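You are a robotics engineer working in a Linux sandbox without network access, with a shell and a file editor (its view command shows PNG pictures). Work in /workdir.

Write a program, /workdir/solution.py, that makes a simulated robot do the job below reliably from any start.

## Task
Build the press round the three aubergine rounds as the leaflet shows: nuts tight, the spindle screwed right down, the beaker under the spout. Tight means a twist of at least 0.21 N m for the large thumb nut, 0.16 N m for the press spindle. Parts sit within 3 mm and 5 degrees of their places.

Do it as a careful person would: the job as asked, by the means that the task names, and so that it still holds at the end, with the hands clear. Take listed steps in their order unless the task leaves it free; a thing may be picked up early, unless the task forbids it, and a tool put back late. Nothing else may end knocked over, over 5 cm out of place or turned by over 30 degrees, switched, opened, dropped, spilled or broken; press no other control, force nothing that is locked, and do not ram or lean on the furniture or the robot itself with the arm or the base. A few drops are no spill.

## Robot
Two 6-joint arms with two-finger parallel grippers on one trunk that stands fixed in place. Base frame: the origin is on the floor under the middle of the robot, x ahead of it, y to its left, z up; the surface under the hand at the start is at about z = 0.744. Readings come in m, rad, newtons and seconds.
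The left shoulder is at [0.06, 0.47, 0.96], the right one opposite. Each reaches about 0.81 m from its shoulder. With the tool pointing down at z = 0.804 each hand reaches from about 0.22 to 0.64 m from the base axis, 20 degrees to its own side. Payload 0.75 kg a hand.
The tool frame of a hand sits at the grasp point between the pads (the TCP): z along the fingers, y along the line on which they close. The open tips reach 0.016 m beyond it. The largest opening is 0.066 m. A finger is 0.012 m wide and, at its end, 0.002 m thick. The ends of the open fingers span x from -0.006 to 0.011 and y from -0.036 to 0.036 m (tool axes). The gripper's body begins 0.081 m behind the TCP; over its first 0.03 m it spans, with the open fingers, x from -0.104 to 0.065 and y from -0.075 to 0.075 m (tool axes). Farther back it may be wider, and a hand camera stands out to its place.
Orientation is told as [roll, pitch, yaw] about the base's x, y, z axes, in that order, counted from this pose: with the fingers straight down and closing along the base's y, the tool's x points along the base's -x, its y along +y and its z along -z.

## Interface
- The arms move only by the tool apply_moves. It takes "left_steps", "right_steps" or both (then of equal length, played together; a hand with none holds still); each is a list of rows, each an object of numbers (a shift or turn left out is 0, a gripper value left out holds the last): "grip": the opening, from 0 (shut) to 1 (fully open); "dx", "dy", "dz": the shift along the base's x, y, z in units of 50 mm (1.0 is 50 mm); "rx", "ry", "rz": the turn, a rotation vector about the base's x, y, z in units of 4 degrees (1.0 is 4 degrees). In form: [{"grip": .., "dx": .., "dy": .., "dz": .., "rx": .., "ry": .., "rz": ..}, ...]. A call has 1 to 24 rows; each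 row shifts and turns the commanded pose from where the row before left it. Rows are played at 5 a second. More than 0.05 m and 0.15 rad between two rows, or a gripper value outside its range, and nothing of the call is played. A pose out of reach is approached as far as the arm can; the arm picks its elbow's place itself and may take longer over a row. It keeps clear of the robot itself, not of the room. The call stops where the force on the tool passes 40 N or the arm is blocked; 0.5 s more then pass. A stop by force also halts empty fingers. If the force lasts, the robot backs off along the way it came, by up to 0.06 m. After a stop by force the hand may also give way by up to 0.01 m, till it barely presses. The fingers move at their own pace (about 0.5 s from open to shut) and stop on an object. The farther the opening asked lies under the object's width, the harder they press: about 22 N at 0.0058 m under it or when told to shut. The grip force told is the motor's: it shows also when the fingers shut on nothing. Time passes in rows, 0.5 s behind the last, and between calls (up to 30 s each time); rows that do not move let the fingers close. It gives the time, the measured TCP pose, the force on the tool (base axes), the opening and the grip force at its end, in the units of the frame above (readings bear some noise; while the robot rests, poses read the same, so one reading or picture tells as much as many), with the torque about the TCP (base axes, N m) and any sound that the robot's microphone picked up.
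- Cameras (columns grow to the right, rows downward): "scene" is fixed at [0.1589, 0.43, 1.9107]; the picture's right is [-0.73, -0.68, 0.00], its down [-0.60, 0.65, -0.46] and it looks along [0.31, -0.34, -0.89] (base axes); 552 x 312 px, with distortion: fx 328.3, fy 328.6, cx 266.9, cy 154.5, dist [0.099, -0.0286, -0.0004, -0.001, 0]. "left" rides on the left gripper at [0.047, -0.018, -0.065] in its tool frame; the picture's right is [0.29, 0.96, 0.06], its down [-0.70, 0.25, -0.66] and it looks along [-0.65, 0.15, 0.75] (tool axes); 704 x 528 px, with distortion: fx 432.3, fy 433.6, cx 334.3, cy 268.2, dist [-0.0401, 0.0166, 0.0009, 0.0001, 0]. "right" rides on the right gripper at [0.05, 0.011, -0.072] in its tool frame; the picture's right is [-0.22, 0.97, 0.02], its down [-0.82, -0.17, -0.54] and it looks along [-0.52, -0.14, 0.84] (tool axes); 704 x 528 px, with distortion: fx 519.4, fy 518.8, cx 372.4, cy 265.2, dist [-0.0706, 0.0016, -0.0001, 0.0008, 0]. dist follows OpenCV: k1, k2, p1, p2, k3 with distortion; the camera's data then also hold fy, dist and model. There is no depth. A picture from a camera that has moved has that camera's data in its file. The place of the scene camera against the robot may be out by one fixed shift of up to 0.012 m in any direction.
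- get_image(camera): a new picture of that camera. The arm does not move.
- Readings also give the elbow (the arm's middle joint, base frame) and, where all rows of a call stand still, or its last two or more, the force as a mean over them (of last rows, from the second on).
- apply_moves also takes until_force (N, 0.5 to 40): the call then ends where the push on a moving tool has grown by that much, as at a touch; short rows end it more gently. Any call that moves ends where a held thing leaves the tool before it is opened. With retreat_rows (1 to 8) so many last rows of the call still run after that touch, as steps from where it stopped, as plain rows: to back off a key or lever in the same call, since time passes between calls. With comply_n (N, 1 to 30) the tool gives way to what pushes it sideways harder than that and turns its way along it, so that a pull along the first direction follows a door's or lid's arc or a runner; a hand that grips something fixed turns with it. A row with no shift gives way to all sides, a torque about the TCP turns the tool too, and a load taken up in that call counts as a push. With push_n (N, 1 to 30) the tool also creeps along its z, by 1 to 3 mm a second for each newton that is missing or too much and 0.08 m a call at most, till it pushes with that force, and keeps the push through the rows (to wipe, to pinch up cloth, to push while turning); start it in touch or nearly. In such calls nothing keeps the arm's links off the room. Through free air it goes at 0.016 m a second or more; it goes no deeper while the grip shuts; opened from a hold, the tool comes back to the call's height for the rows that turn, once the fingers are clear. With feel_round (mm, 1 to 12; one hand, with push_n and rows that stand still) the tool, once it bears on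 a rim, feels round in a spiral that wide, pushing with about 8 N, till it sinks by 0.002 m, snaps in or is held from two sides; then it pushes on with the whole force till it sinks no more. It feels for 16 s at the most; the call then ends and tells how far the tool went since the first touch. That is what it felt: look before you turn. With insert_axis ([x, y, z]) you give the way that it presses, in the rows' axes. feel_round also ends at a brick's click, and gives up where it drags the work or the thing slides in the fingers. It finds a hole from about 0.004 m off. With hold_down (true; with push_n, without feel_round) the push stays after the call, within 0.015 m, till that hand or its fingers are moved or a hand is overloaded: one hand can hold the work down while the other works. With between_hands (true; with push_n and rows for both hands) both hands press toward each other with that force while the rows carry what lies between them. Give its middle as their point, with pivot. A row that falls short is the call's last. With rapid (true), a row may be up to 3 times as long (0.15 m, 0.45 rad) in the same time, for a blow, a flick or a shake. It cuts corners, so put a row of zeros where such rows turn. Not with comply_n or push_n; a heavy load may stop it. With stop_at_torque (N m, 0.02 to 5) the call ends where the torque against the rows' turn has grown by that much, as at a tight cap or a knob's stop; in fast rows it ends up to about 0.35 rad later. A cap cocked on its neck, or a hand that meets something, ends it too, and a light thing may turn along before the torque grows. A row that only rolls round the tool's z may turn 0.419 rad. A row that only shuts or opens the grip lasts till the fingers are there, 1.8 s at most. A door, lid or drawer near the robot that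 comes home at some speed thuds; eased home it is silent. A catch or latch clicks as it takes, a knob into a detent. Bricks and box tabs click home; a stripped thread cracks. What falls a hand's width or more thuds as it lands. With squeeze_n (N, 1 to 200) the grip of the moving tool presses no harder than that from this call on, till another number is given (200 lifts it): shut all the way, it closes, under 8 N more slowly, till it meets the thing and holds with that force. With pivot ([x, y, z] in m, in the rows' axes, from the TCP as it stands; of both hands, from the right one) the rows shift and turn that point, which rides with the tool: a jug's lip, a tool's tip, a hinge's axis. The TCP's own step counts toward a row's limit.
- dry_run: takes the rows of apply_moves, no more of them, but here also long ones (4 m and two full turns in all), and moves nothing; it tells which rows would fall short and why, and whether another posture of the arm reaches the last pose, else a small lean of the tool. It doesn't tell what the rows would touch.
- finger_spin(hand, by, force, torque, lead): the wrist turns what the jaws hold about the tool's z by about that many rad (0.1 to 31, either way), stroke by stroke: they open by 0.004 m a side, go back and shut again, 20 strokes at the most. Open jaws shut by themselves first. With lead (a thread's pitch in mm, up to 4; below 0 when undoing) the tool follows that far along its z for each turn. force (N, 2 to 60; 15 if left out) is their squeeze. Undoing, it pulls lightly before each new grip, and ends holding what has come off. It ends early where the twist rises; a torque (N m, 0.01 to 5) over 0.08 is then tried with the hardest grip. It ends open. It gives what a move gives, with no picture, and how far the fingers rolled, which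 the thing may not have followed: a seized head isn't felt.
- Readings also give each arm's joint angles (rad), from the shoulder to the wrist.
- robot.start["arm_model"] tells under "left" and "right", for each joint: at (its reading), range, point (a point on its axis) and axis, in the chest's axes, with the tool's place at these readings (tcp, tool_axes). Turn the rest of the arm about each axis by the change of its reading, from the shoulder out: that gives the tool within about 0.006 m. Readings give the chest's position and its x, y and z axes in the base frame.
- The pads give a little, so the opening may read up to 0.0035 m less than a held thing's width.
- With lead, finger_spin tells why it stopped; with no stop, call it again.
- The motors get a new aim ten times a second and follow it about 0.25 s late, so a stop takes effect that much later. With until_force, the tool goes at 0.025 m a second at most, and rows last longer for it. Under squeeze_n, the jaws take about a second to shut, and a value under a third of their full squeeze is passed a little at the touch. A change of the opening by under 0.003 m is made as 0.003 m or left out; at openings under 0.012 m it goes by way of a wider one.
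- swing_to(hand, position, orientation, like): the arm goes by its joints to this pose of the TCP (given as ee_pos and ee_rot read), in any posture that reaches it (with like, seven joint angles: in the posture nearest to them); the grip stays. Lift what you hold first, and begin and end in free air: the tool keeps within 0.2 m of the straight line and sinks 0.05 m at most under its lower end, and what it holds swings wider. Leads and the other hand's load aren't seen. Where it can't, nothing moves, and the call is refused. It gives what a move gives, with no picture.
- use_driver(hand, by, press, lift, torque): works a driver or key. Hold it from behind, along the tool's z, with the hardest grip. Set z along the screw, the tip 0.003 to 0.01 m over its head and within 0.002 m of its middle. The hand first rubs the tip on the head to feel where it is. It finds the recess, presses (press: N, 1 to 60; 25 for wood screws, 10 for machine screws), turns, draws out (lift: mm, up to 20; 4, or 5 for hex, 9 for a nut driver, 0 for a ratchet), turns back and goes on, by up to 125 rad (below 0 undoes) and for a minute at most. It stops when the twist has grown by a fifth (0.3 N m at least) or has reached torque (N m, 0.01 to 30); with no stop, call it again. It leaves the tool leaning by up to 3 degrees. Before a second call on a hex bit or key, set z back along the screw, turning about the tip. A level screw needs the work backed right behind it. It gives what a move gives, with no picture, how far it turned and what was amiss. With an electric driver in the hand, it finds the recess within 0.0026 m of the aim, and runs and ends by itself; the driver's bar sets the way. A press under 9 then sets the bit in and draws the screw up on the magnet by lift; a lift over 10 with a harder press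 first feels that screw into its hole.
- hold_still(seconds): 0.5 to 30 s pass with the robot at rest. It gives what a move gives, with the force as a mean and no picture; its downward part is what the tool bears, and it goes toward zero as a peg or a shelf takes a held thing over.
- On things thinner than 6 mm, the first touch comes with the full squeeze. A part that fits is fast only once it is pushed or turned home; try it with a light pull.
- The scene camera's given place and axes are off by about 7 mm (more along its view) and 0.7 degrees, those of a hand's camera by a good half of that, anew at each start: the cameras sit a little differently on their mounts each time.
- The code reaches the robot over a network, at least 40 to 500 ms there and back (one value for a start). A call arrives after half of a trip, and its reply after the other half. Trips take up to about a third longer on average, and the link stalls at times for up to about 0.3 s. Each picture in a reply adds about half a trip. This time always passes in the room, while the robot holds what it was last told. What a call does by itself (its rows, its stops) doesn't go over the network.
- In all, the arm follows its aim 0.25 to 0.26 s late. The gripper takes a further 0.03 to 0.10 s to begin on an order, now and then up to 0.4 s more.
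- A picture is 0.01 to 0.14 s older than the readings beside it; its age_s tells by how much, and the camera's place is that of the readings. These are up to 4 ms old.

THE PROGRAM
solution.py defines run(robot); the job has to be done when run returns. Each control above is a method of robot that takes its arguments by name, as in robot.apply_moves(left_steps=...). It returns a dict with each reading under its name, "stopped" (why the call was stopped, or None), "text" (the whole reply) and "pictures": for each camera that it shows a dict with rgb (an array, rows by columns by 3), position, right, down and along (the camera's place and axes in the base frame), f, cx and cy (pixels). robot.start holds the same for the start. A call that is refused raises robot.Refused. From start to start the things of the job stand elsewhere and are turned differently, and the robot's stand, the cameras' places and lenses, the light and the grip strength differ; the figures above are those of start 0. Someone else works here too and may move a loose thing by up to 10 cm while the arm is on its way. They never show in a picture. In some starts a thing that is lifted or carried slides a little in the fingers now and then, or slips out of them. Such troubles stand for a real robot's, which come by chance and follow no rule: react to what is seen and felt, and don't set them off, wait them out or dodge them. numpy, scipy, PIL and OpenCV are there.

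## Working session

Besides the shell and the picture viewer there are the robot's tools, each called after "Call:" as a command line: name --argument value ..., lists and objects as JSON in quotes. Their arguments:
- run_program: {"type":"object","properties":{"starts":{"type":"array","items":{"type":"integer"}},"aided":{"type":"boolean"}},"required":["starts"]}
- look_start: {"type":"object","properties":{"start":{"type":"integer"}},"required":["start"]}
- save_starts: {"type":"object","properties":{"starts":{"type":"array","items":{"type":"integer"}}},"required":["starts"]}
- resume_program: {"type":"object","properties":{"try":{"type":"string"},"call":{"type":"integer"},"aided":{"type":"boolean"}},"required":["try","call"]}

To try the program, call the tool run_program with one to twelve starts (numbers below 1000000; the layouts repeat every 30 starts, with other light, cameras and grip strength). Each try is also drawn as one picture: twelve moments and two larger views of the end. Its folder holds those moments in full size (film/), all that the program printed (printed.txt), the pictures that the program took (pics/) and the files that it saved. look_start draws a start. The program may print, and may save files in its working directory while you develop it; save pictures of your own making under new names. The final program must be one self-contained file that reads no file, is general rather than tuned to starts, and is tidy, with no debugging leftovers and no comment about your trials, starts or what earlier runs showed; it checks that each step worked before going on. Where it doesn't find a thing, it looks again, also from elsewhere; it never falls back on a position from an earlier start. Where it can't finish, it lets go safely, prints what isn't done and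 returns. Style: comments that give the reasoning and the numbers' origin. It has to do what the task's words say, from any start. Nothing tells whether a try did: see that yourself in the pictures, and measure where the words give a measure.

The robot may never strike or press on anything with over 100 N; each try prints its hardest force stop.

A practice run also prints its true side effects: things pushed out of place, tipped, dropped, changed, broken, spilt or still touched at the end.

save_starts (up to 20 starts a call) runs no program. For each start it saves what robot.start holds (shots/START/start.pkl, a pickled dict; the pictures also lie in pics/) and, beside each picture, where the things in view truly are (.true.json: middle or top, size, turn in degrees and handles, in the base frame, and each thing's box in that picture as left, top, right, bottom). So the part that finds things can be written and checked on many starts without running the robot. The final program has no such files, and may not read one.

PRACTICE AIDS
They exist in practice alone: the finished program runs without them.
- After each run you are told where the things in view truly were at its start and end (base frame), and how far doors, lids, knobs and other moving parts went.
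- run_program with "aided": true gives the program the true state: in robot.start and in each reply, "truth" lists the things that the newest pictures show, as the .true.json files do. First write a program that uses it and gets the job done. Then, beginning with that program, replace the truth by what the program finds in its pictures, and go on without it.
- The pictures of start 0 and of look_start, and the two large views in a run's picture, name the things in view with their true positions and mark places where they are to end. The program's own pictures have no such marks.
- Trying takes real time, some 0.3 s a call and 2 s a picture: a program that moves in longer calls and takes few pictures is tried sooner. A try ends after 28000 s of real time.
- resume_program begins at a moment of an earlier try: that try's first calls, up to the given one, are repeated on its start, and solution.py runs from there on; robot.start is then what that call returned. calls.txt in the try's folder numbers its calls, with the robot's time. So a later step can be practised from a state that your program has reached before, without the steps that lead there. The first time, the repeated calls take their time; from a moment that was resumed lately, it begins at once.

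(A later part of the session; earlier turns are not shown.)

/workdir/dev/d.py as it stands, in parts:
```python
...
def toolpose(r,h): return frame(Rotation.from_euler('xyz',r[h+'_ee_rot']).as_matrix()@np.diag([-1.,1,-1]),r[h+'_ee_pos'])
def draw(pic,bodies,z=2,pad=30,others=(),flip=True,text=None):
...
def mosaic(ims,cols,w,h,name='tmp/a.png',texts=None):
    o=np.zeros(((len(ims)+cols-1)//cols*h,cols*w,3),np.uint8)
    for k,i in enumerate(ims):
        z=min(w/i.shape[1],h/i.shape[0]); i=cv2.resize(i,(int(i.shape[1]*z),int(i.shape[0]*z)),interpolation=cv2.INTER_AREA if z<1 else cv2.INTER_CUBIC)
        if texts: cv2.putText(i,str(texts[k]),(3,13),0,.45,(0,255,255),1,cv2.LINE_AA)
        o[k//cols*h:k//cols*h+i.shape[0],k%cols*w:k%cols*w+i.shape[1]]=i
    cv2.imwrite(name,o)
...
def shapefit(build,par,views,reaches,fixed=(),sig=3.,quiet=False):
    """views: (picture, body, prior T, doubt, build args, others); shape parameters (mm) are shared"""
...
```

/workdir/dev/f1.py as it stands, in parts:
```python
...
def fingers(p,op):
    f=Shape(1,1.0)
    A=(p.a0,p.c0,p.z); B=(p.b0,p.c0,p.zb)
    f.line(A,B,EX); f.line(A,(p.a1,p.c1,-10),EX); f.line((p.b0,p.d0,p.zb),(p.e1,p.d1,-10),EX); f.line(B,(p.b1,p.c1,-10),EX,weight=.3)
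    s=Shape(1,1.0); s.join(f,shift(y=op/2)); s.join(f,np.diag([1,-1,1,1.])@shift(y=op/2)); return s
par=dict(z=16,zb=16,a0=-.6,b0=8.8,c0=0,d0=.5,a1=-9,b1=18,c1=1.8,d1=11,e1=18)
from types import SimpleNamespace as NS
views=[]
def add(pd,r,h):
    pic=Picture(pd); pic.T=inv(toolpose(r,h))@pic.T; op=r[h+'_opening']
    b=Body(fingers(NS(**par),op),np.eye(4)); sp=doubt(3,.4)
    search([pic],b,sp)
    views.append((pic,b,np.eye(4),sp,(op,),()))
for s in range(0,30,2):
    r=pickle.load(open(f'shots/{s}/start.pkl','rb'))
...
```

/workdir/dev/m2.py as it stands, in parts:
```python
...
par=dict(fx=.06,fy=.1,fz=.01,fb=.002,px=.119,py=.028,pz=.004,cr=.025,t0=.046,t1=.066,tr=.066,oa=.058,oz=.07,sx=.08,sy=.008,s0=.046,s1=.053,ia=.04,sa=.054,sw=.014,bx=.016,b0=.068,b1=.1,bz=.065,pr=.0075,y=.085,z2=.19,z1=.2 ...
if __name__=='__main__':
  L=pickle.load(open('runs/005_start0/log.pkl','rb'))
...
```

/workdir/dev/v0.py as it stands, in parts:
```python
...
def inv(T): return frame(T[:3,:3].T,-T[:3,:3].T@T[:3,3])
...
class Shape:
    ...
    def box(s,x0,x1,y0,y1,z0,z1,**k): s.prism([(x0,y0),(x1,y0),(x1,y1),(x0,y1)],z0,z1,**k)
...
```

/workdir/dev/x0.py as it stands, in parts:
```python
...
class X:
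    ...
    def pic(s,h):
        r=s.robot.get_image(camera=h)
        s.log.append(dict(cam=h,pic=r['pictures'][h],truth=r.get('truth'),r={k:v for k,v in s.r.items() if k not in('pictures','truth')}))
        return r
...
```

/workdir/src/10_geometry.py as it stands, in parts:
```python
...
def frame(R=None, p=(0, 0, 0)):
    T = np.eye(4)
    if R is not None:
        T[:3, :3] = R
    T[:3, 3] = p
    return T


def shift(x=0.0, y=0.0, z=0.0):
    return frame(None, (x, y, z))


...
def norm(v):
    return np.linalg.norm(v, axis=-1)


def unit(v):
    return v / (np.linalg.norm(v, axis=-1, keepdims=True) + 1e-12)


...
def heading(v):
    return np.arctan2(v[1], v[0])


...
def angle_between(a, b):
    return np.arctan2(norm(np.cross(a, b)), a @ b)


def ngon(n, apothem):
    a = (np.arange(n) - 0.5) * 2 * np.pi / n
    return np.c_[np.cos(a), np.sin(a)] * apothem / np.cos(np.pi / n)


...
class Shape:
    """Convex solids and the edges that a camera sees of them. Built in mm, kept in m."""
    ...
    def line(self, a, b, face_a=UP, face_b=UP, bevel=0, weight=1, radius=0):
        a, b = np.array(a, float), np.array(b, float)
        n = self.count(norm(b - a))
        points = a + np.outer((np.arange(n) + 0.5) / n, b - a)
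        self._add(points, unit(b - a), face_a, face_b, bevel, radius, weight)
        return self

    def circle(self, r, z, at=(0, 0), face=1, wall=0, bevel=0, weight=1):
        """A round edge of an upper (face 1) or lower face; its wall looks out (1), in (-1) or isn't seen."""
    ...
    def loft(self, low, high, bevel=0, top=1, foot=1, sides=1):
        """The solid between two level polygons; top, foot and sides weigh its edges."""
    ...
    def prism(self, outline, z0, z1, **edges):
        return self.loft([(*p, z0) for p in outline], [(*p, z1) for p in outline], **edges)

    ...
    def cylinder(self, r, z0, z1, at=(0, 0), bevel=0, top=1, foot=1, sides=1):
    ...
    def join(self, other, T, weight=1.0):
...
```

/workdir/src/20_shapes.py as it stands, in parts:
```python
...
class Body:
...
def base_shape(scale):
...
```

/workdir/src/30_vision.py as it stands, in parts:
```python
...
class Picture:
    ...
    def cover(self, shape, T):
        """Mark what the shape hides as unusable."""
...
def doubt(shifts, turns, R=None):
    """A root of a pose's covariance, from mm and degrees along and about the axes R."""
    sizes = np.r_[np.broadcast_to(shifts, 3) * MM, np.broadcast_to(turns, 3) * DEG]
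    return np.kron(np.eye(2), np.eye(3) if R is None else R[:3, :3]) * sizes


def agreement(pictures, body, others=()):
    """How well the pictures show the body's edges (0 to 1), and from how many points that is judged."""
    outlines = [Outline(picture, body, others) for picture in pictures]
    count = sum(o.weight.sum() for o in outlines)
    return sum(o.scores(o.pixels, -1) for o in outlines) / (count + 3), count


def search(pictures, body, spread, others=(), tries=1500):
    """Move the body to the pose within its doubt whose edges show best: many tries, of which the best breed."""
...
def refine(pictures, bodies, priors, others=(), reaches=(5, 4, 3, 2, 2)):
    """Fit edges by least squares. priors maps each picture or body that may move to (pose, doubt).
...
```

View /workdir/tmp/a.png

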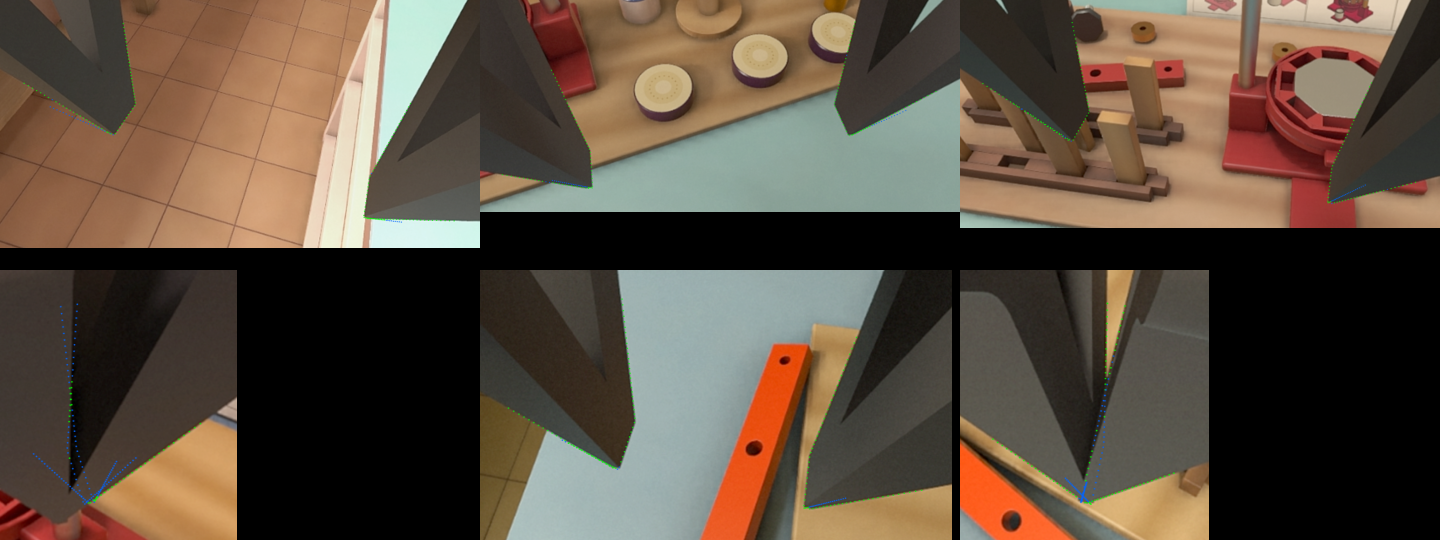

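```bash
cd /workdir; python - <<'E'
s=open('dev/f1.py').read()
s=s[:s.index('for s in range(0,30,2)')].replace('par=dict(z=16,zb=16,a0=-.6,b0=8.8,c0=0,d0=.5,a1=-9,b1=18,c1=1.8,d1=11,e1=18)','par=dict(z=16,zb=16,a0=-1.7,b0=8.6,c0=0.2,d0=.8,a1=-10,b1=17,c1=2,d1=11.5,e1=14)').replace("f.line(B,(p.b1,p.c1,-10),EX,weight=.3)","f.line(B,(p.b1,p.c1,-10),EX,weight=.1)")
s+='''
for s in range(0,30):
    r=pickle.load(open(f'shots/{s}/start.pkl','rb'))
    for h in('left','right'): add(r['pictures'][h],r,h); views[-1][0].__dict__.pop('edge_maps'); views[-1][0].__dict__.pop('slopes')
for s in(2,3,9):
    L=pickle.load(open(f'runs/006_start{s}/log.pkl','rb'))
    for i,l in enumerate(L):
        if l['cam']!='scene' and .01<l['r'][l['cam']+'_opening']<.06: add(l['pic'],l['r'],l['cam']); l=L[i-1]; add(l['pic'],l['r'],l['cam'])
g=shapefit(fingers,par,views,[10]*5+[6]*5+[4]*5+[3]*5); print(g.round(2))
G=np.array([gap(v[1].T,np.eye(4)) for v in views])*1000
print(G.mean(0),G.std(0)); print(G[60::2]-G[61::2])
o=np.argsort(g)[:3]
mosaic([draw(views[i][0],[views[i][1]]) for i in [*o,0]],2,760,400)
'''
open('dev/f1.py','w').write(s)
E
time python dev/f1.py
```

```text
z=14.85(~0.6), zb=14.80(~0.6), a0=-1.16(~0.4), b0=8.70(~0.4), c0=-0.05, d0=2.05, a1=-9.97(~0.5), b1=17.45(~0.4), c1=2.35, d1=12.90(~0.4), e1=13.66(~0.4)
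[0.77 0.74 0.77 0.74 0.74 0.76 0.74 0.74 0.76 0.77 0.68 0.77 0.74 0.72 0.73 0.76 0.72 0.75 0.77 0.74 0.75 0.75 0.77 0.74 0.75 0.75 0.81 0.75 0.59 0.8  0.73 0.69 0.77 0.79 0.76 0.76 0.83 0.76 0.76
 0.76 0.75 0.74 0.74 0.73 0.71 0.76 0.57 0.75 0.77 0.77 0.77 0.75 0.78 0.76 0.76 0.7  0.76 0.72 0.82 0.75 0.73 0.76 0.74 0.74 0.7  0.79 0.74 0.74 0.76 0.79 0.88 0.76]
[ 0.0148 -0.0939 -0.0209  0.5275 -0.0019 -1.0612] [3.1896 2.3556 3.7136 3.4714 3.6185 4.5266]
[[ 0.7271  0.9721  0.1509 -1.9504 -0.5129 -1.0559]
 [ 1.4426 -0.8665 -0.2496  1.3182 -0.1848  2.7188]
 [ 0.7027  0.499   0.0244 -1.7778 -0.7522 -1.7301]
 [-0.4271 -0.173  -0.2079  0.8444 -1.9085  1.5589]
 [ 0.9658  0.5468  0.3789 -0.194  -0.4674  0.1207]
 [ 1.0058 -1.2127 -0.0523  0.8951  1.424   4.1099]]
real	0m11.064s
user	0m16.202s
sys	0m0.902s
```

View /workdir/tmp/a.png

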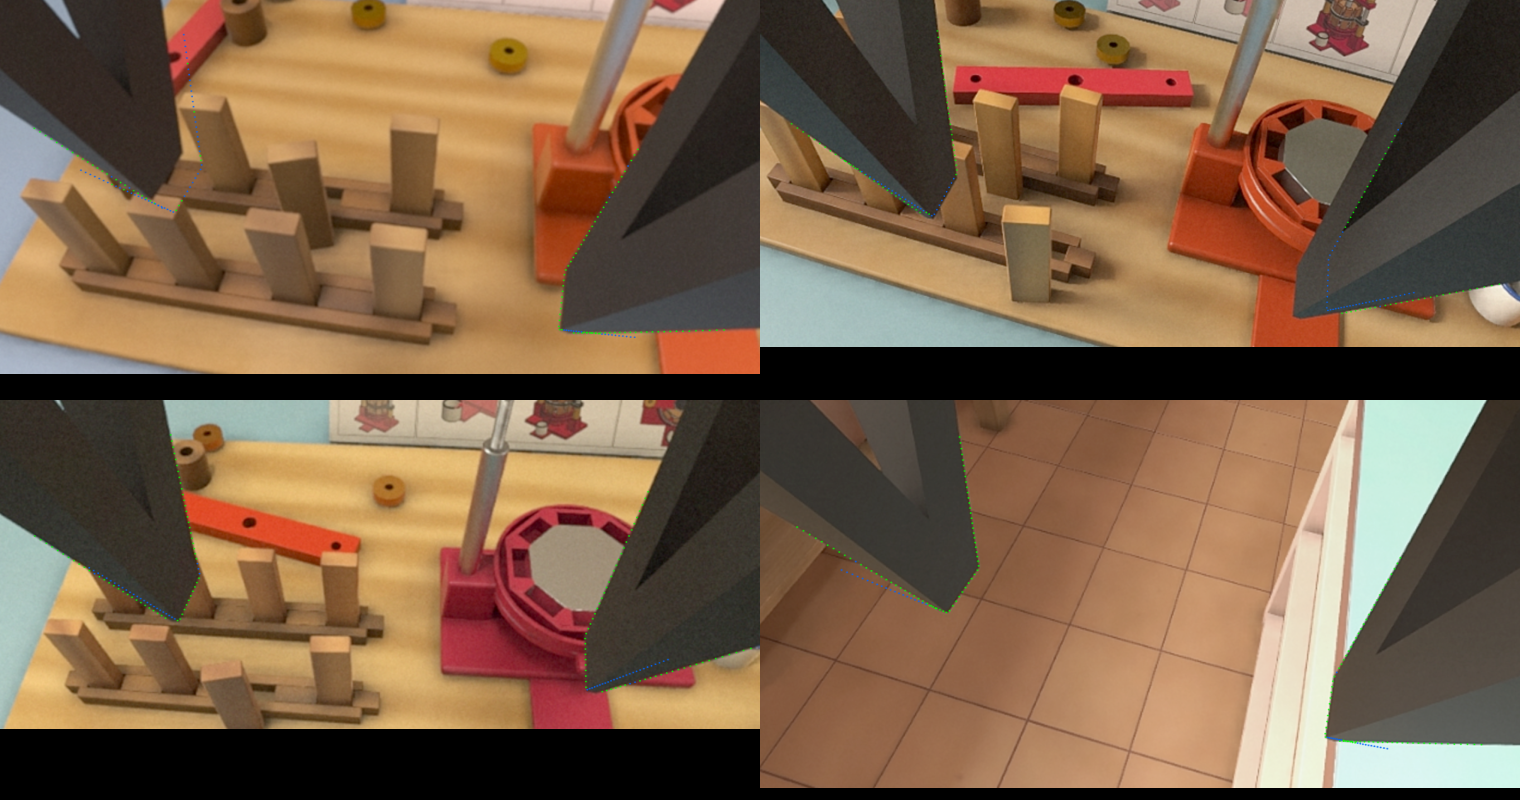

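```bash
cd /workdir; python - <<'E'
s=open('dev/f1.py').read()
s=s.replace("; f.line(B,(p.b1,p.c1,-10),EX,weight=.1)","").replace("d0=.8,a1=-10,b1=17,c1=2,d1=11.5,e1=14","d0=.5,a1=-10,c1=2.3,d1=11.5,e1=17").replace('z=16,zb=16,a0=-1.7,b0=8.6,c0=0.2','z=14.9,zb=14.9,a0=-1.2,b0=8.7,c0=0')
s=s.replace("op=r[h+'_opening']\n","op=r[h+'_opening']\n    pic.raw=pic.rgb; v=pic.rgb.max(2); d=np.percentile(v,22); pic.rgb=np.repeat(np.clip(v,d+8,d+60)[...,None],3,2).astype(np.uint8); pic.grain=1.5\n").replace("search([pic],b,sp)","search([pic],b,sp*1.3,tries=6000)")
s=s.replace("o=np.argsort","for v in views: v[0].rgb=v[0].raw\no=np.argsort").replace("[:3]","[:2]").replace("[*o,0]","[*o,0,5]")
open('dev/f1.py','w').write(s)
E
time python dev/f1.py
```

```text
z=14.25(~0.6), zb=14.14(~0.6), a0=-0.76(~0.4), b0=8.94(~0.4), c0=-0.24, d0=2.00, a1=-9.49(~0.6), c1=2.15, d1=12.68(~0.4), e1=13.76(~0.4)
[0.96 0.94 0.95 0.94 0.9  0.98 0.86 0.88 0.94 0.93 0.93 0.97 0.95 0.86 0.95 0.96 0.98 1.   0.92 0.98 0.97 0.95 0.91 0.96 1.   0.92 0.84 0.96 0.91 0.93 0.91 0.88 0.98 0.95 0.96 0.94 0.89 0.99 0.97
 0.87 0.92 0.92 0.83 0.78 0.98 0.89 0.89 0.99 0.93 1.   1.   0.97 0.91 0.88 0.94 0.86 0.96 0.91 0.99 0.92 1.   1.   1.   0.96 0.94 1.   0.97 0.99 1.   0.98 0.9  0.97]
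[-0.0244 -0.0272 -0.0214  0.5919  0.0032 -0.4742] [3.3286 2.3278 3.9422 3.5789 3.4145 3.9644]
[[ 1.1754  0.8005 -0.6919 -2.4229  0.2799 -3.4458]
 [ 1.8544 -0.691  -1.0474  1.0367  4.0044  6.2142]
 [ 1.0034  0.4549 -0.6506  0.1694 -2.3844 -2.1133]
 [-0.223  -0.0534 -0.8116 -0.5437 -1.1443  5.0332]
 [ 1.3136  0.4222 -0.5785 -2.7395 -0.4992 -3.6216]
 [ 1.3051 -1.0958 -0.532  -0.9226  4.1907  3.429 ]]
real	0m10.536s
user	0m16.313s
sys	0m0.765s
```

View /workdir/tmp/a.png

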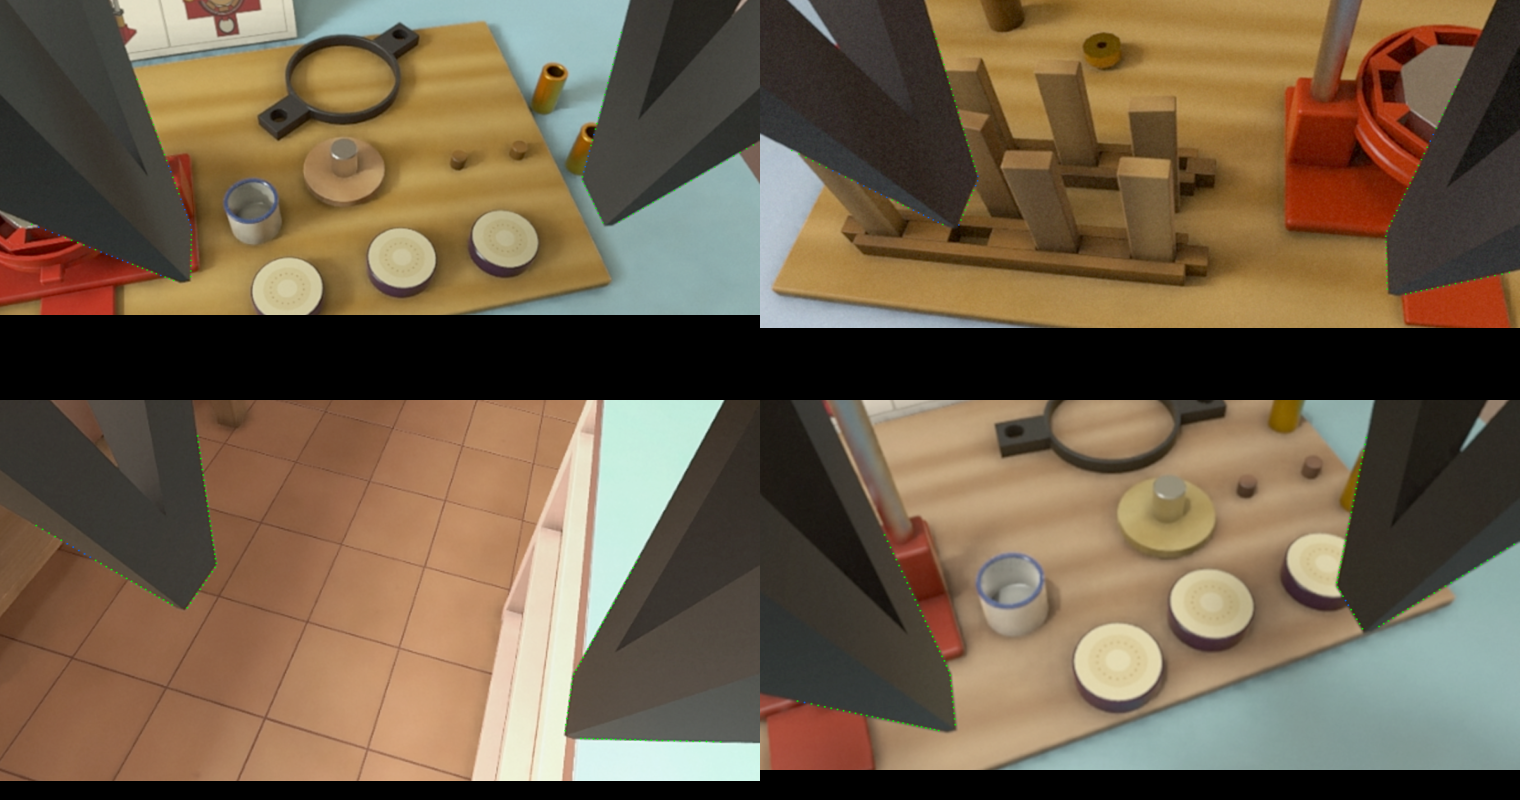

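```bash
cd /workdir; sed -i 's/z=14.9,zb=14.9,a0=-1.2,b0=8.7,c0=0/z=15.8,zb=15.8,a0=-1.7,b0=8.2,c0=0.3/; s/\[3\]\*5); print(g.round(2))/[3]*5,fixed=("z","zb","c0"))/' dev/f1.py; python dev/f1.py; python - <<'E'
import pickle
r=pickle.load(open('/workdir/shots/2/start.pkl','rb'))
for h in ('left','right'): print(r['arm_model'][h])
E
```

```text
a0=-1.67(~0.3), b0=8.23(~0.3), d0=2.46, a1=-10.85(~0.4), c1=2.80, d1=13.77, e1=13.42(~0.4)
[-0.0568 -0.0511 -0.1113  0.6741  0.1167 -0.4632] [3.3603 2.4049 3.9808 3.6933 3.5557 3.999 ]
[[ 0.3419  1.1009  0.8632 -2.772  -0.4033 -2.5371]
 [ 1.0869 -0.9685  0.4979  1.7852  3.3636  5.7291]
 [ 0.1849  0.6388  0.9762 -0.2942 -2.8602 -1.7657]
 [-0.935  -0.2791  0.6848  0.1966 -1.9875  5.1067]
 [ 0.671   0.5228  0.979  -2.665  -0.9739 -3.3467]
 [ 0.6317 -1.4997  0.9914  0.1148  4.0959  2.9477]]
{'at': [0.8964, 0.25412, 0.0, 1.4097, 0.0007, 1.49261, 0.89605], 'range': [[-3.05433, 3.05433], [-1.81514, 1.22173], [0.0, 0.0], [0.03491, 3.10669], [-3.05433, 3.05433], [-1.8326, 2.19911], [-3.05433, 3.05433]], 'point': [[0.06, 0.47, -0.048], [0.06, 0.47, 0.0], [0.06, 0.47, 0.0], [0.1431, 0.3661, 0.2754], [0.2674, 0.2105, 0.2568], [0.3296, 0.1328, 0.2475], [0.3286, 0.1339, 0.1427]], 'axis': [[0.0, 0.0, -1.0], [0.7811, 0.6244, 0.0], [0.0, 0.0, 0.0], [0.7811, 0.6244, 0.0], [-0.6217, 0.7777, 0.093], [0.781, 0.6245, -0.0007], [0.01, -0.0113, 0.9999]], 'slides': [False, False, False, False, False, False, False], 'tcp': [0.3277, 0.135, 0.0478], 'tool_axes': [[-1.0, -0.0006, 0.0091], [-0.0005, 0.9999, 0.0113], [-0.0092, 0.0113, -0.9999]]}
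{'at': [0.93323, 0.43162, 0.0, 1.04371, 0.00209, 1.68442, 0.93113], 'range': [[-3.05433, 3.05433], [-1.81514, 1.22173], [0.0, 0.0], [0.03491, 3.10669], [-3.05433, 3.05433], [-1.8326, 2.19911], [-3.05433, 3.05433]], 'point': [[0.06, -0.47, -0.0481], [0.06, -0.47, 0.0], [0.06, -0.47, 0.0], [0.1669, -0.3257, 0.2476], [0.2854, -0.1657, 0.2667], [0.3447, -0.0857, 0.2762], [0.3434, -0.0871, 0.1715]], 'axis': [[0.0, 0.0, 1.0], [-0.8035, 0.5953, 0.0], [0.0, 0.0, 0.0], [-0.8035, 0.5953, 0.0], [0.5926, 0.7999, 0.0954], [-0.8036, 0.5951, 0.0021], [-0.0124, -0.0132, -0.9998]], 'slides': [False, False, False, False, False, False, False], 'tcp': [0.3423, -0.0884, 0.0765], 'tool_axes': [[-0.9999, -0.0015, 0.0116], [-0.0016, 0.9999, -0.0132], [-0.0116, -0.0132, -0.9998]]}
```

```bash
cd /workdir; python - <<'E'
import re
s=open('dev/f1.py').read()
a=s.index('    A=(p.a0'); b=s.index('    s=Shape(1,1.0)')
s=s[:a]+'''    f.loft([(p.a1,p.c1,-10),(p.b1,p.c1,-10),(p.e1,p.d1,-10),(p.a1+p.b1-p.e1,p.d1,-10)],[(p.a0,p.c0,p.z),(p.b0,p.c0,p.z),(p.b0,p.d0,p.z),(p.a0,p.d0,p.z)],foot=0)
'''+s[b:]
s=re.sub(r'par=dict\(.*\)','par=dict(z=15.8,a0=-1.7,b0=8.2,c0=0.3,d0=1,a1=-10.8,b1=17.3,c1=2.8,d1=13,e1=16)',s)
s=s.replace('("z","zb","c0")','("z",)')
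open('dev/f1.py','w').write(s)
E
python dev/f1.py;  sed -i 's/d1=13,e1=16/d1=14,e1=14/' dev/f1.py; python dev/f1.py
```

```text
a0=-1.40(~0.4), b0=9.16(~0.4), c0=0.27, d0=0.40, a1=-9.68(~0.4), b1=17.35(~0.4), c1=2.31, d1=12.74(~0.3), e1=13.86(~0.4)
[ 0.004  -0.1608 -0.2408  0.7274 -0.0744 -0.8781] [3.0664 2.4029 3.9667 4.1259 4.4064 5.9181]
[[ 0.6918  1.0533  0.6375 -2.1368  3.7184  4.6926]
 [ 1.4657 -0.9438  0.3331 -1.3332 -4.1297  1.9839]
 [ 0.5042  0.5978  0.7089 -1.6202 -0.2166  1.0411]
 [-0.5396 -0.2079  0.525  -1.6455 -9.5675  3.4538]
 [ 0.9422  0.3671  1.3257 -2.0181 -7.1891 -6.9408]
 [ 1.261  -1.064  -0.3147 -5.3608  1.2068 -2.5135]]
a0=-1.61(~0.4), b0=8.95(~0.4), c0=0.27, d0=0.40, a1=-9.92(~0.4), b1=17.11(~0.4), c1=2.33, d1=12.80(~0.3), e1=13.63(~0.4)
[ 0.0167 -0.0383 -0.2392  0.6633 -0.0715 -0.7828] [3.3117 2.3727 3.9701 4.1314 4.1982 5.97  ]
[[ 0.6782  1.0527  0.6516 -2.2755  4.0688  4.4916]
 [ 1.4538 -0.9441  0.3383 -1.183  -3.6296  2.0399]
 [ 0.4902  0.5986  0.7271 -1.6551  0.0615  0.9729]
 [-0.5492 -0.2112  0.5407 -1.6843 -9.1861  3.3574]
 [ 0.9343  0.3676  1.334  -1.8072 -7.0628 -7.1504]
 [ 1.2342 -1.079  -0.2568 -5.122   1.3353 -2.2449]]
```

```bash
cd /workdir; python - <<'E'
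exec(open('dev/d.py').read())
for s in(2,9):
    L=pickle.load(open(f'runs/006_start{s}/log.pkl','rb')); r=pickle.load(open(f'shots/{s}/start.pkl','rb'))
    for l in L[1:8]+L[19:24]:
        h=l['cam']; print(s,h,(gap(inv(toolpose(l['r'],h))@Picture(l['pic']).T,inv(toolpose(r,h))@Picture(r['pictures'][h]).T)*1000).round(1))
Q=[]
for s in range(30):
    r=pickle.load(open(f'shots/{s}/start.pkl','rb'))
    for h in('left','right'):
        m=r['arm_model'][h]; P=np.array(m['point']); q=m['at']; a=P[3]-P[1]; b=P[5]-P[3]; A=np.array(m['tool_axes'])
        Q.append([norm(a),norm(b),np.pi/2-np.arctan2(a[2],a[:2]@unit(b[:2]))-q[1],q[3]-angle_between(a,b),*(A.T@(m['tcp']-P[5])),*(A@(m['tcp']-P[5]))])
print(np.mean(Q,0).round(5).tolist(),np.std(Q,0))
E
```

```text
2 left [-0.7 -1.  -0.3  0.6  0.   3.1]
2 left [ 0.3 -1.6 -0.1  0.7 -1.1 -0.2]
2 left [-1.2  0.1 -0.1  2.2 -0.8  0.8]
2 left [-0.4  0.7 -0.1 -0.6 -0.1 -1.2]
2 left [ 0.4  0.4 -0.   0.8 -1.6  2.5]
2 left [ 0.  -1.2 -0.4  1.   0.1  0.2]
2 left [-0.   0.7  1.1  0.3 -3.8 -0.7]
2 right [-0.5  1.4 -0.2  1.4  0.9 -1.9]
2 right [-0.4  1.5 -0.2  1.9  0.4 -0.3]
2 right [-1.3  0.4 -0.  -1.  -0.1 -0.8]
2 right [ 0.2 -0.3 -0.5  0.1  1.  -0.1]
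2 right [ 0.2 -0.5 -0.1  0.2  0.7 -4. ]
9 left [-1.1 -1.4 -0.1 -0.1 -0.7 -0. ]
9 left [ 0.  -1.  -0.   0.3  0.3 -0.2]
9 left [-0.6 -0.5 -0.3 -1.6 -0.8 -1.5]
9 left [ 0.3  0.1  0.  -1.8  0.9 -1.6]
9 left [ 0.4 -0.2 -0.4 -2.3  1.7  1.3]
9 left [-0.  -0.4 -0.8  0.6  1.4 -0.8]
9 left [-0.2  0.1  1.  -0.5 -2.9  1.2]
9 right [-0.7  0.8  0.1  0.8 -0.3 -1.1]
9 right [-0.4  1.1 -0.1  1.6 -0.5 -0.1]
9 right [-0.9  0.2  0.1 -0.5 -0.5 -1.4]
9 right [-0.  -0.9 -0.1 -0.4  1.7  0.9]
9 right [-0.1 -0.4 -0.   1.7  1.5 -0.3]
[0.30586, 0.3, 0.19597, 0.19598, 0.00424, -1e-05, 0.19969, 9e-05, -0.0, 0.19975] [0.     0.     0.0001 0.0002 0.0027 0.     0.0001 0.     0.     0.    ]
```

```bash
cd /workdir; cat >> src/20_shapes.py <<'E'


def finger_section(z, x0, x1, inner, outer, taper):
    return [(x0, inner, z), (x1, inner, z), (x1 - taper, outer, z), (x0 + taper, outer, z)]


def fingers_shape(opening):
    """Both fingers in the tool frame. Only their ends bear edges: these show the camera where it sits."""
    tip = finger_section(15.8, -1.6, 8.95, 0.27, 0.4, 0)
    pad = finger_section(-10, -9.9, 17.1, 2.3, 12.8, 3.5)
    knuckle = finger_section(-42, -22, 29, 3, 31, 5)
    root = finger_section(-70, -24, 29, 3, 42, 3)
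    finger = Shape(step=1).loft(pad, tip, foot=0)
    finger.loft(knuckle, pad, top=0, foot=0, sides=0).loft(root, knuckle, top=0, foot=0, sides=0)
    out = shift(y=opening / 2)
    return Shape(step=1).join(finger, out).join(finger, np.diag([1.0, -1, 1, 1]) @ out)
E
cat > src/40_kinematics.py <<'E'
# ---------------------------------------------------------------- the arms' build (from arm_model)

UPPER_ARM, FOREARM, HAND, KINK = 0.30586, 0.3, 0.19975, 0.19597
LOWEST = np.array([-3.05, -1.81, 0.04, -3.05, -1.83, -3.05])
HIGHEST = np.array([3.05, 1.22, 3.10, 3.05, 2.19, 3.05])
DOWN = np.diag([-1.0, 1, -1])
WIDEST = 0.066


def about(axis, angles):
    R = np.zeros((*np.shape(angles), 3, 3))
    i, j = (axis + 1) % 3, (axis + 2) % 3
    R[..., axis, axis] = 1
    R[..., i, i] = R[..., j, j] = np.cos(angles)
    R[..., j, i] = np.sin(angles)
    R[..., i, j] = -R[..., j, i]
    return R


def leaned(toward, lean, roll=0.0):
    """Tool axes with the fingers leaning from straight down toward a heading."""
    return about(2, toward) @ about(1, -lean) @ DOWN @ about(2, roll)


def links(shoulder, q):
    """Elbow, wrist and tool axes for the joints (waist, shoulder, elbow, roll, pitch, roll)."""
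    waist = about(2, q[..., 0])
    elbow = shoulder + UPPER_ARM * (waist @ about(1, q[..., 1] + KINK - np.pi / 2))[..., 0]
    forearm = waist @ about(1, q[..., 1] + q[..., 2] - np.pi / 2)
    axes = forearm @ about(0, q[..., 3]) @ about(1, q[..., 4]) @ about(0, q[..., 5]) @ about(1, np.pi / 2)
    return elbow, elbow + FOREARM * forearm[..., 0], axes


def forward(shoulder, q):
    _, wrist, axes = links(shoulder, q)
    return frame(axes, wrist + HAND * axes[:, 2])


def backward(shoulder, T):
    """The joints for tool poses, elbow up and wrist bent down. Out of reach, the arm comes out straight."""
    x, y, z = np.moveaxis(T[..., :3, 3] - HAND * T[..., :3, 2] - shoulder, -1, 0)
    cosine = (x * x + y * y + z * z - UPPER_ARM ** 2 - FOREARM ** 2) / (2 * UPPER_ARM * FOREARM)
    bend = np.arccos(np.clip(cosine, -1, 1))
    rise = np.arctan2(z, np.hypot(x, y)) + np.arctan2(FOREARM * np.sin(bend), UPPER_ARM + FOREARM * np.cos(bend))
    waist = np.arctan2(y, x)
    W = about(1, rise - bend) @ about(2, -waist) @ T[..., :3, :3] @ about(1, -np.pi / 2)
    return np.stack([waist, np.pi / 2 - KINK - rise, bend + KINK, np.arctan2(W[..., 1, 0], -W[..., 2, 0]),
                     np.arccos(np.clip(W[..., 0, 0], -1, 1)), np.arctan2(W[..., 0, 1], W[..., 0, 2])], -1)
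E
cat > dev/k1.py <<'E'
exec(open('dev/d.py').read())
SH=dict(left=np.array([.06,.47,.96]),right=np.array([.06,-.47,.96]))
def getmount(L,r,h):
    d=dict(r['pictures'][h]); told=inv(toolpose(r,h))@Picture(d).T
    ims=[l['pic']['rgb'].max(2) for l in L if l['cam']==h and l['r'][h+'_opening']>.065]
    v=np.percentile(ims,75,axis=0); d['rgb']=np.repeat(np.minimum(v,np.percentile(v,22)+60)[...,None],3,2)
    pic=Picture(d); pic.T=told; pic.grain=1.5; b=Body(fingers_shape(.066),np.eye(4)); sp=doubt(4,.25)
    search([pic],b,sp,tries=6000); refine([pic],[b],{b:(np.eye(4),sp)},reaches=(10,6,4,3,2))
    return told,inv(b.T)@told
def load(run,s):
    L=pickle.load(open(f'runs/{run}_start{s}/log.pkl','rb')); r=pickle.load(open(f'shots/{s}/start.pkl','rb'))
    M={h:getmount(L,r,h) for h in SH}; out=[]
    for l in L:
        h=l['cam']
        if h=='scene': continue
        pic=Picture(l['pic']); pic.tool=pic.T@inv(M[h][0]); pic.T=pic.tool@M[h][1]; pic.h=h; pic.mount=M[h][1]
        pic.q=backward(SH[h],pic.tool); pic.cover(fingers_shape(l['r'][h+'_opening']),pic.tool); out.append(pic)
    return L,out
def forget(p):
    for k in('edge_maps','slopes','smooth'): p.__dict__.pop(k,None)
if __name__=='__main__':
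  D={}; ims=[]; tx=[]
  for s in(2,3,9):
    L,P=load('006',s)
    th=json.load(open(f'shots/{s}/pics/000_scene.true.json'))['things']; sc=[t for t in th if t['name']=='press hoop'][0]['size'][0]/.2; z=th[0]['foot_top_z'][0]
    bx,by=[float(v) for v in [l for l in open(f'runs/006_start{s}/printed.txt') if l.startswith('base')][0].split()[1:]]
    sh=base_shape(sc); B=frame(rot([0,0,.07]),[bx,by,z]); D[s]=(B,[])
    for p in P:
        b=Body(sh,B.copy())
        if agreement([p],b)[1]<40: continue
        t=time.time()
        search([p],b,doubt(14,(1.5,1.5,4)),tries=6000); search([p],b,doubt(4,(1,1,2)))
        H=refine([p],[b],{b:(B,doubt(30,5))}); a,n=agreement([p],b)
        if a>.4: D[s][1].append((p.h,p.q,p.mount,inv(p.T)@b.T,H,a,n))
        ims.append(draw(p,[b],1)); tx.append(f'{a:.2f} {n:.0f} {time.time()-t:.1f}s'); forget(p)
  pickle.dump(D,open('tmp/k.pkl','wb')); print(len(ims))
  mosaic(ims,10,190,190,texts=tx)
E
time python dev/k1.py
```

```text
68
real	0m12.410s
user	0m23.015s
sys	0m0.423s
```

View /workdir/tmp/a.png

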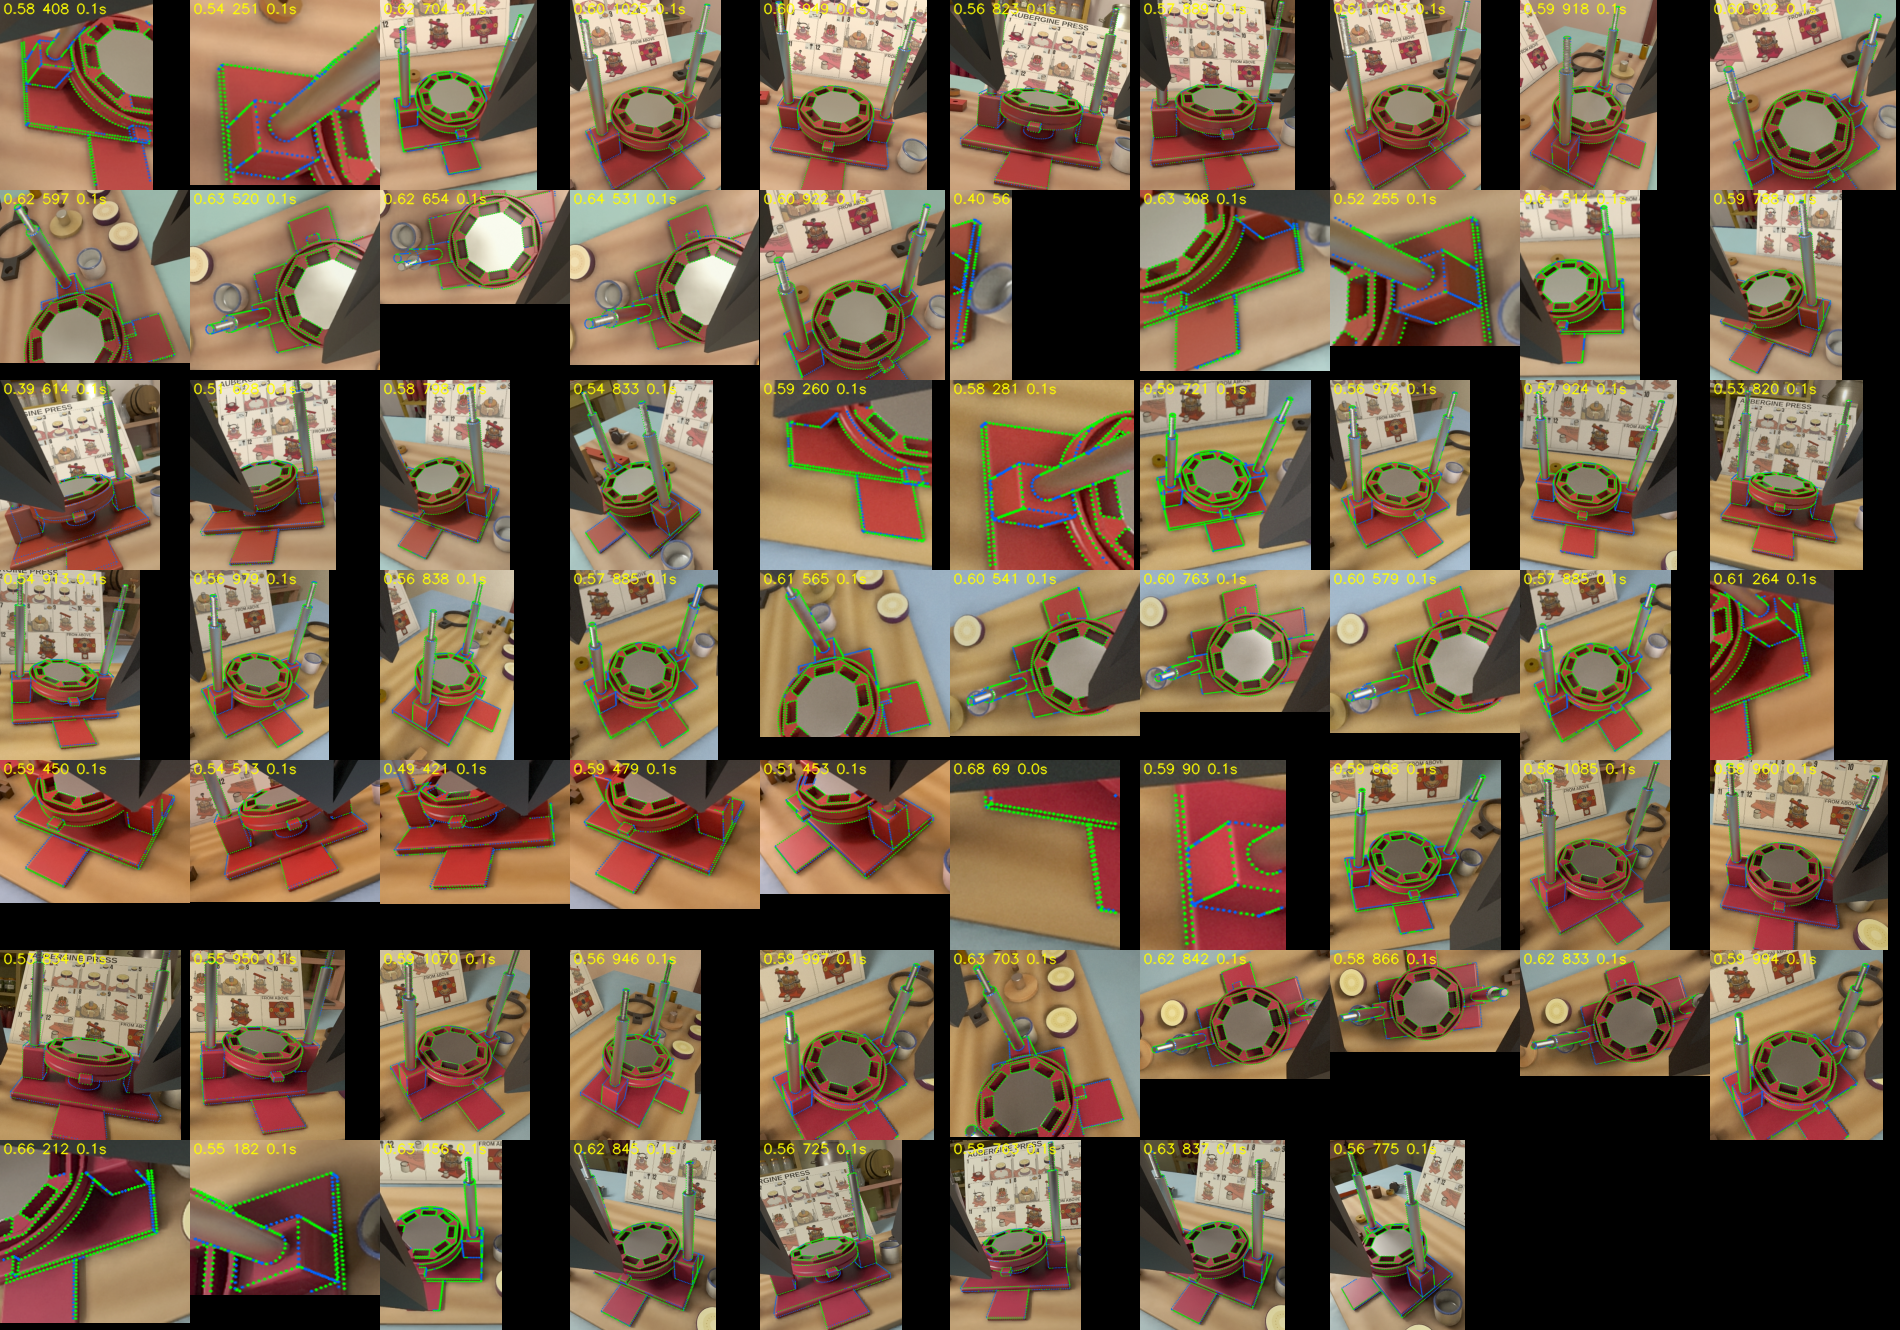

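```bash
cd /workdir; cat > dev/k2.py <<'E'
__name__='x'; exec(open('dev/k1.py').read())
def base(p,sc):
    s=Shape(sc,3)
    s.box((-p.fx,p.fx),(-p.fy,p.fy),(0,p.fz),bevel=p.fb)
    s.box((-p.px,-p.fx+4),(-p.py,p.py),(0,p.pz),bevel=p.pb)
    s.cylinder(p.cr,p.fz,p.t0,top=0,foot=.3,sides=.3)
    s.cylinder(p.tr,p.t0,p.t1,bevel=p.tb)
    s.circle(p.ti,p.t1)
    s.circle(p.tr,p.tm,wall=1,weight=.2)
    s.prism(ngon(8,p.oa),p.t1,p.oz,foot=0,sides=0)
    s.box((-p.sx,-p.tr+2),(-p.sy,p.sy),(p.s0,p.s1),bevel=1.5)
    for k in range(8):
        R=rot([0,0,k*np.pi/4])
        s.line(R@[p.ia,-15,p.iz],R@[p.ia,15,p.iz])
        s.line(R@[p.sa,-13,p.oz],R@[p.sa,13,p.oz])
        for g in(1,-1): s.line(R@[p.ia+1,g*p.sw,p.oz],R@[p.sa-1,g*p.sw,p.oz])
    for g in(1,-1):
        s.box((-p.bx,p.bx),(g*p.b0,g*p.b1),(p.fz,p.bz),bevel=p.bb,foot=.2)
        s.cylinder(p.pr,p.bz,p.z2,(0,g*p.y),bevel=p.qb,foot=0); s.circle(p.pr,p.bz,(0,g*p.y),face=-1,wall=1)
        s.cylinder(p.sr,p.z2,p.z1,(0,g*p.y),bevel=1,foot=0)
    return s
par=dict(fx=62,fy=100.5,fz=10,fb=2,pb=1,px=119,py=29.7,pz=4,cr=25,t0=45.5,t1=66,tr=66,tb=1,ti=62,tm=56,oa=56.7,oz=70,iz=70,sx=78,sy=7.8,s0=46,s1=54,ia=39.4,sa=52.7,sw=13.6,bx=15.4,b0=67,b1=100,bz=64,bb=2,pr=7.9,qb=1,y=85,z2=186.3,z1=224.3,sr=3.7)
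D=pickle.load(open('tmp/k.pkl','rb')); views=[]; tag=[]
for s in D:
    L,P=load('006',s); sc={2:1.}.get(s) or [t for t in json.load(open(f'shots/{s}/pics/000_scene.true.json'))['things'] if t['name']=='press hoop'][0]['size'][0]/.2
    for h,q,m,Z,H,a,n in D[s][1]:
        p=[p for p in P if np.allclose(p.q,q)][0]
        if n>240: views.append((p,Body(None,p.T@Z),p.T@Z,doubt(30,5),(sc,),())); tag.append(s); p.grain; p.__dict__.pop('slopes')
shapefit(base,par,views,[4]*3+[3]*4+[2]*4,fixed=('y',))
for s in D: D[s]=(D[s][0],[])
for (p,b,T0,sp,_,_),s in zip(views,tag):
    H=refine([p],[b],{b:(T0,sp)},reaches=(2,2)); D[s][1].append((p.h,p.q,p.mount,inv(p.T)@b.T,H))
pickle.dump(D,open('tmp/k2.pkl','wb'))
mosaic([draw(views[i][0],[views[i][1]],3) for i in(4,9)],2,950,950)
E
time python dev/k2.py
```

```text
fx=61.65, fy=99.65, fz=9.00, fb=1.95, pb=5.09, px=119.41, py=29.86, pz=6.48, cr=22.68(~0.6), t0=47.72, t1=68.39, tr=65.92, tb=1.02, ti=62.60, tm=57.33, oa=56.77, oz=72.26, iz=72.30, sx=77.99, sy=7.91, s0=48.75, s1=56.08, ia=39.49, sa=52.60, sw=13.55, bx=15.96, b0=65.21, b1=100.20, bz=64.30, bb=4.46, pr=7.89, qb=1.48, z2=188.63, z1=226.39, sr=3.75
real	0m29.233s
user	0m51.436s
sys	0m0.459s
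```

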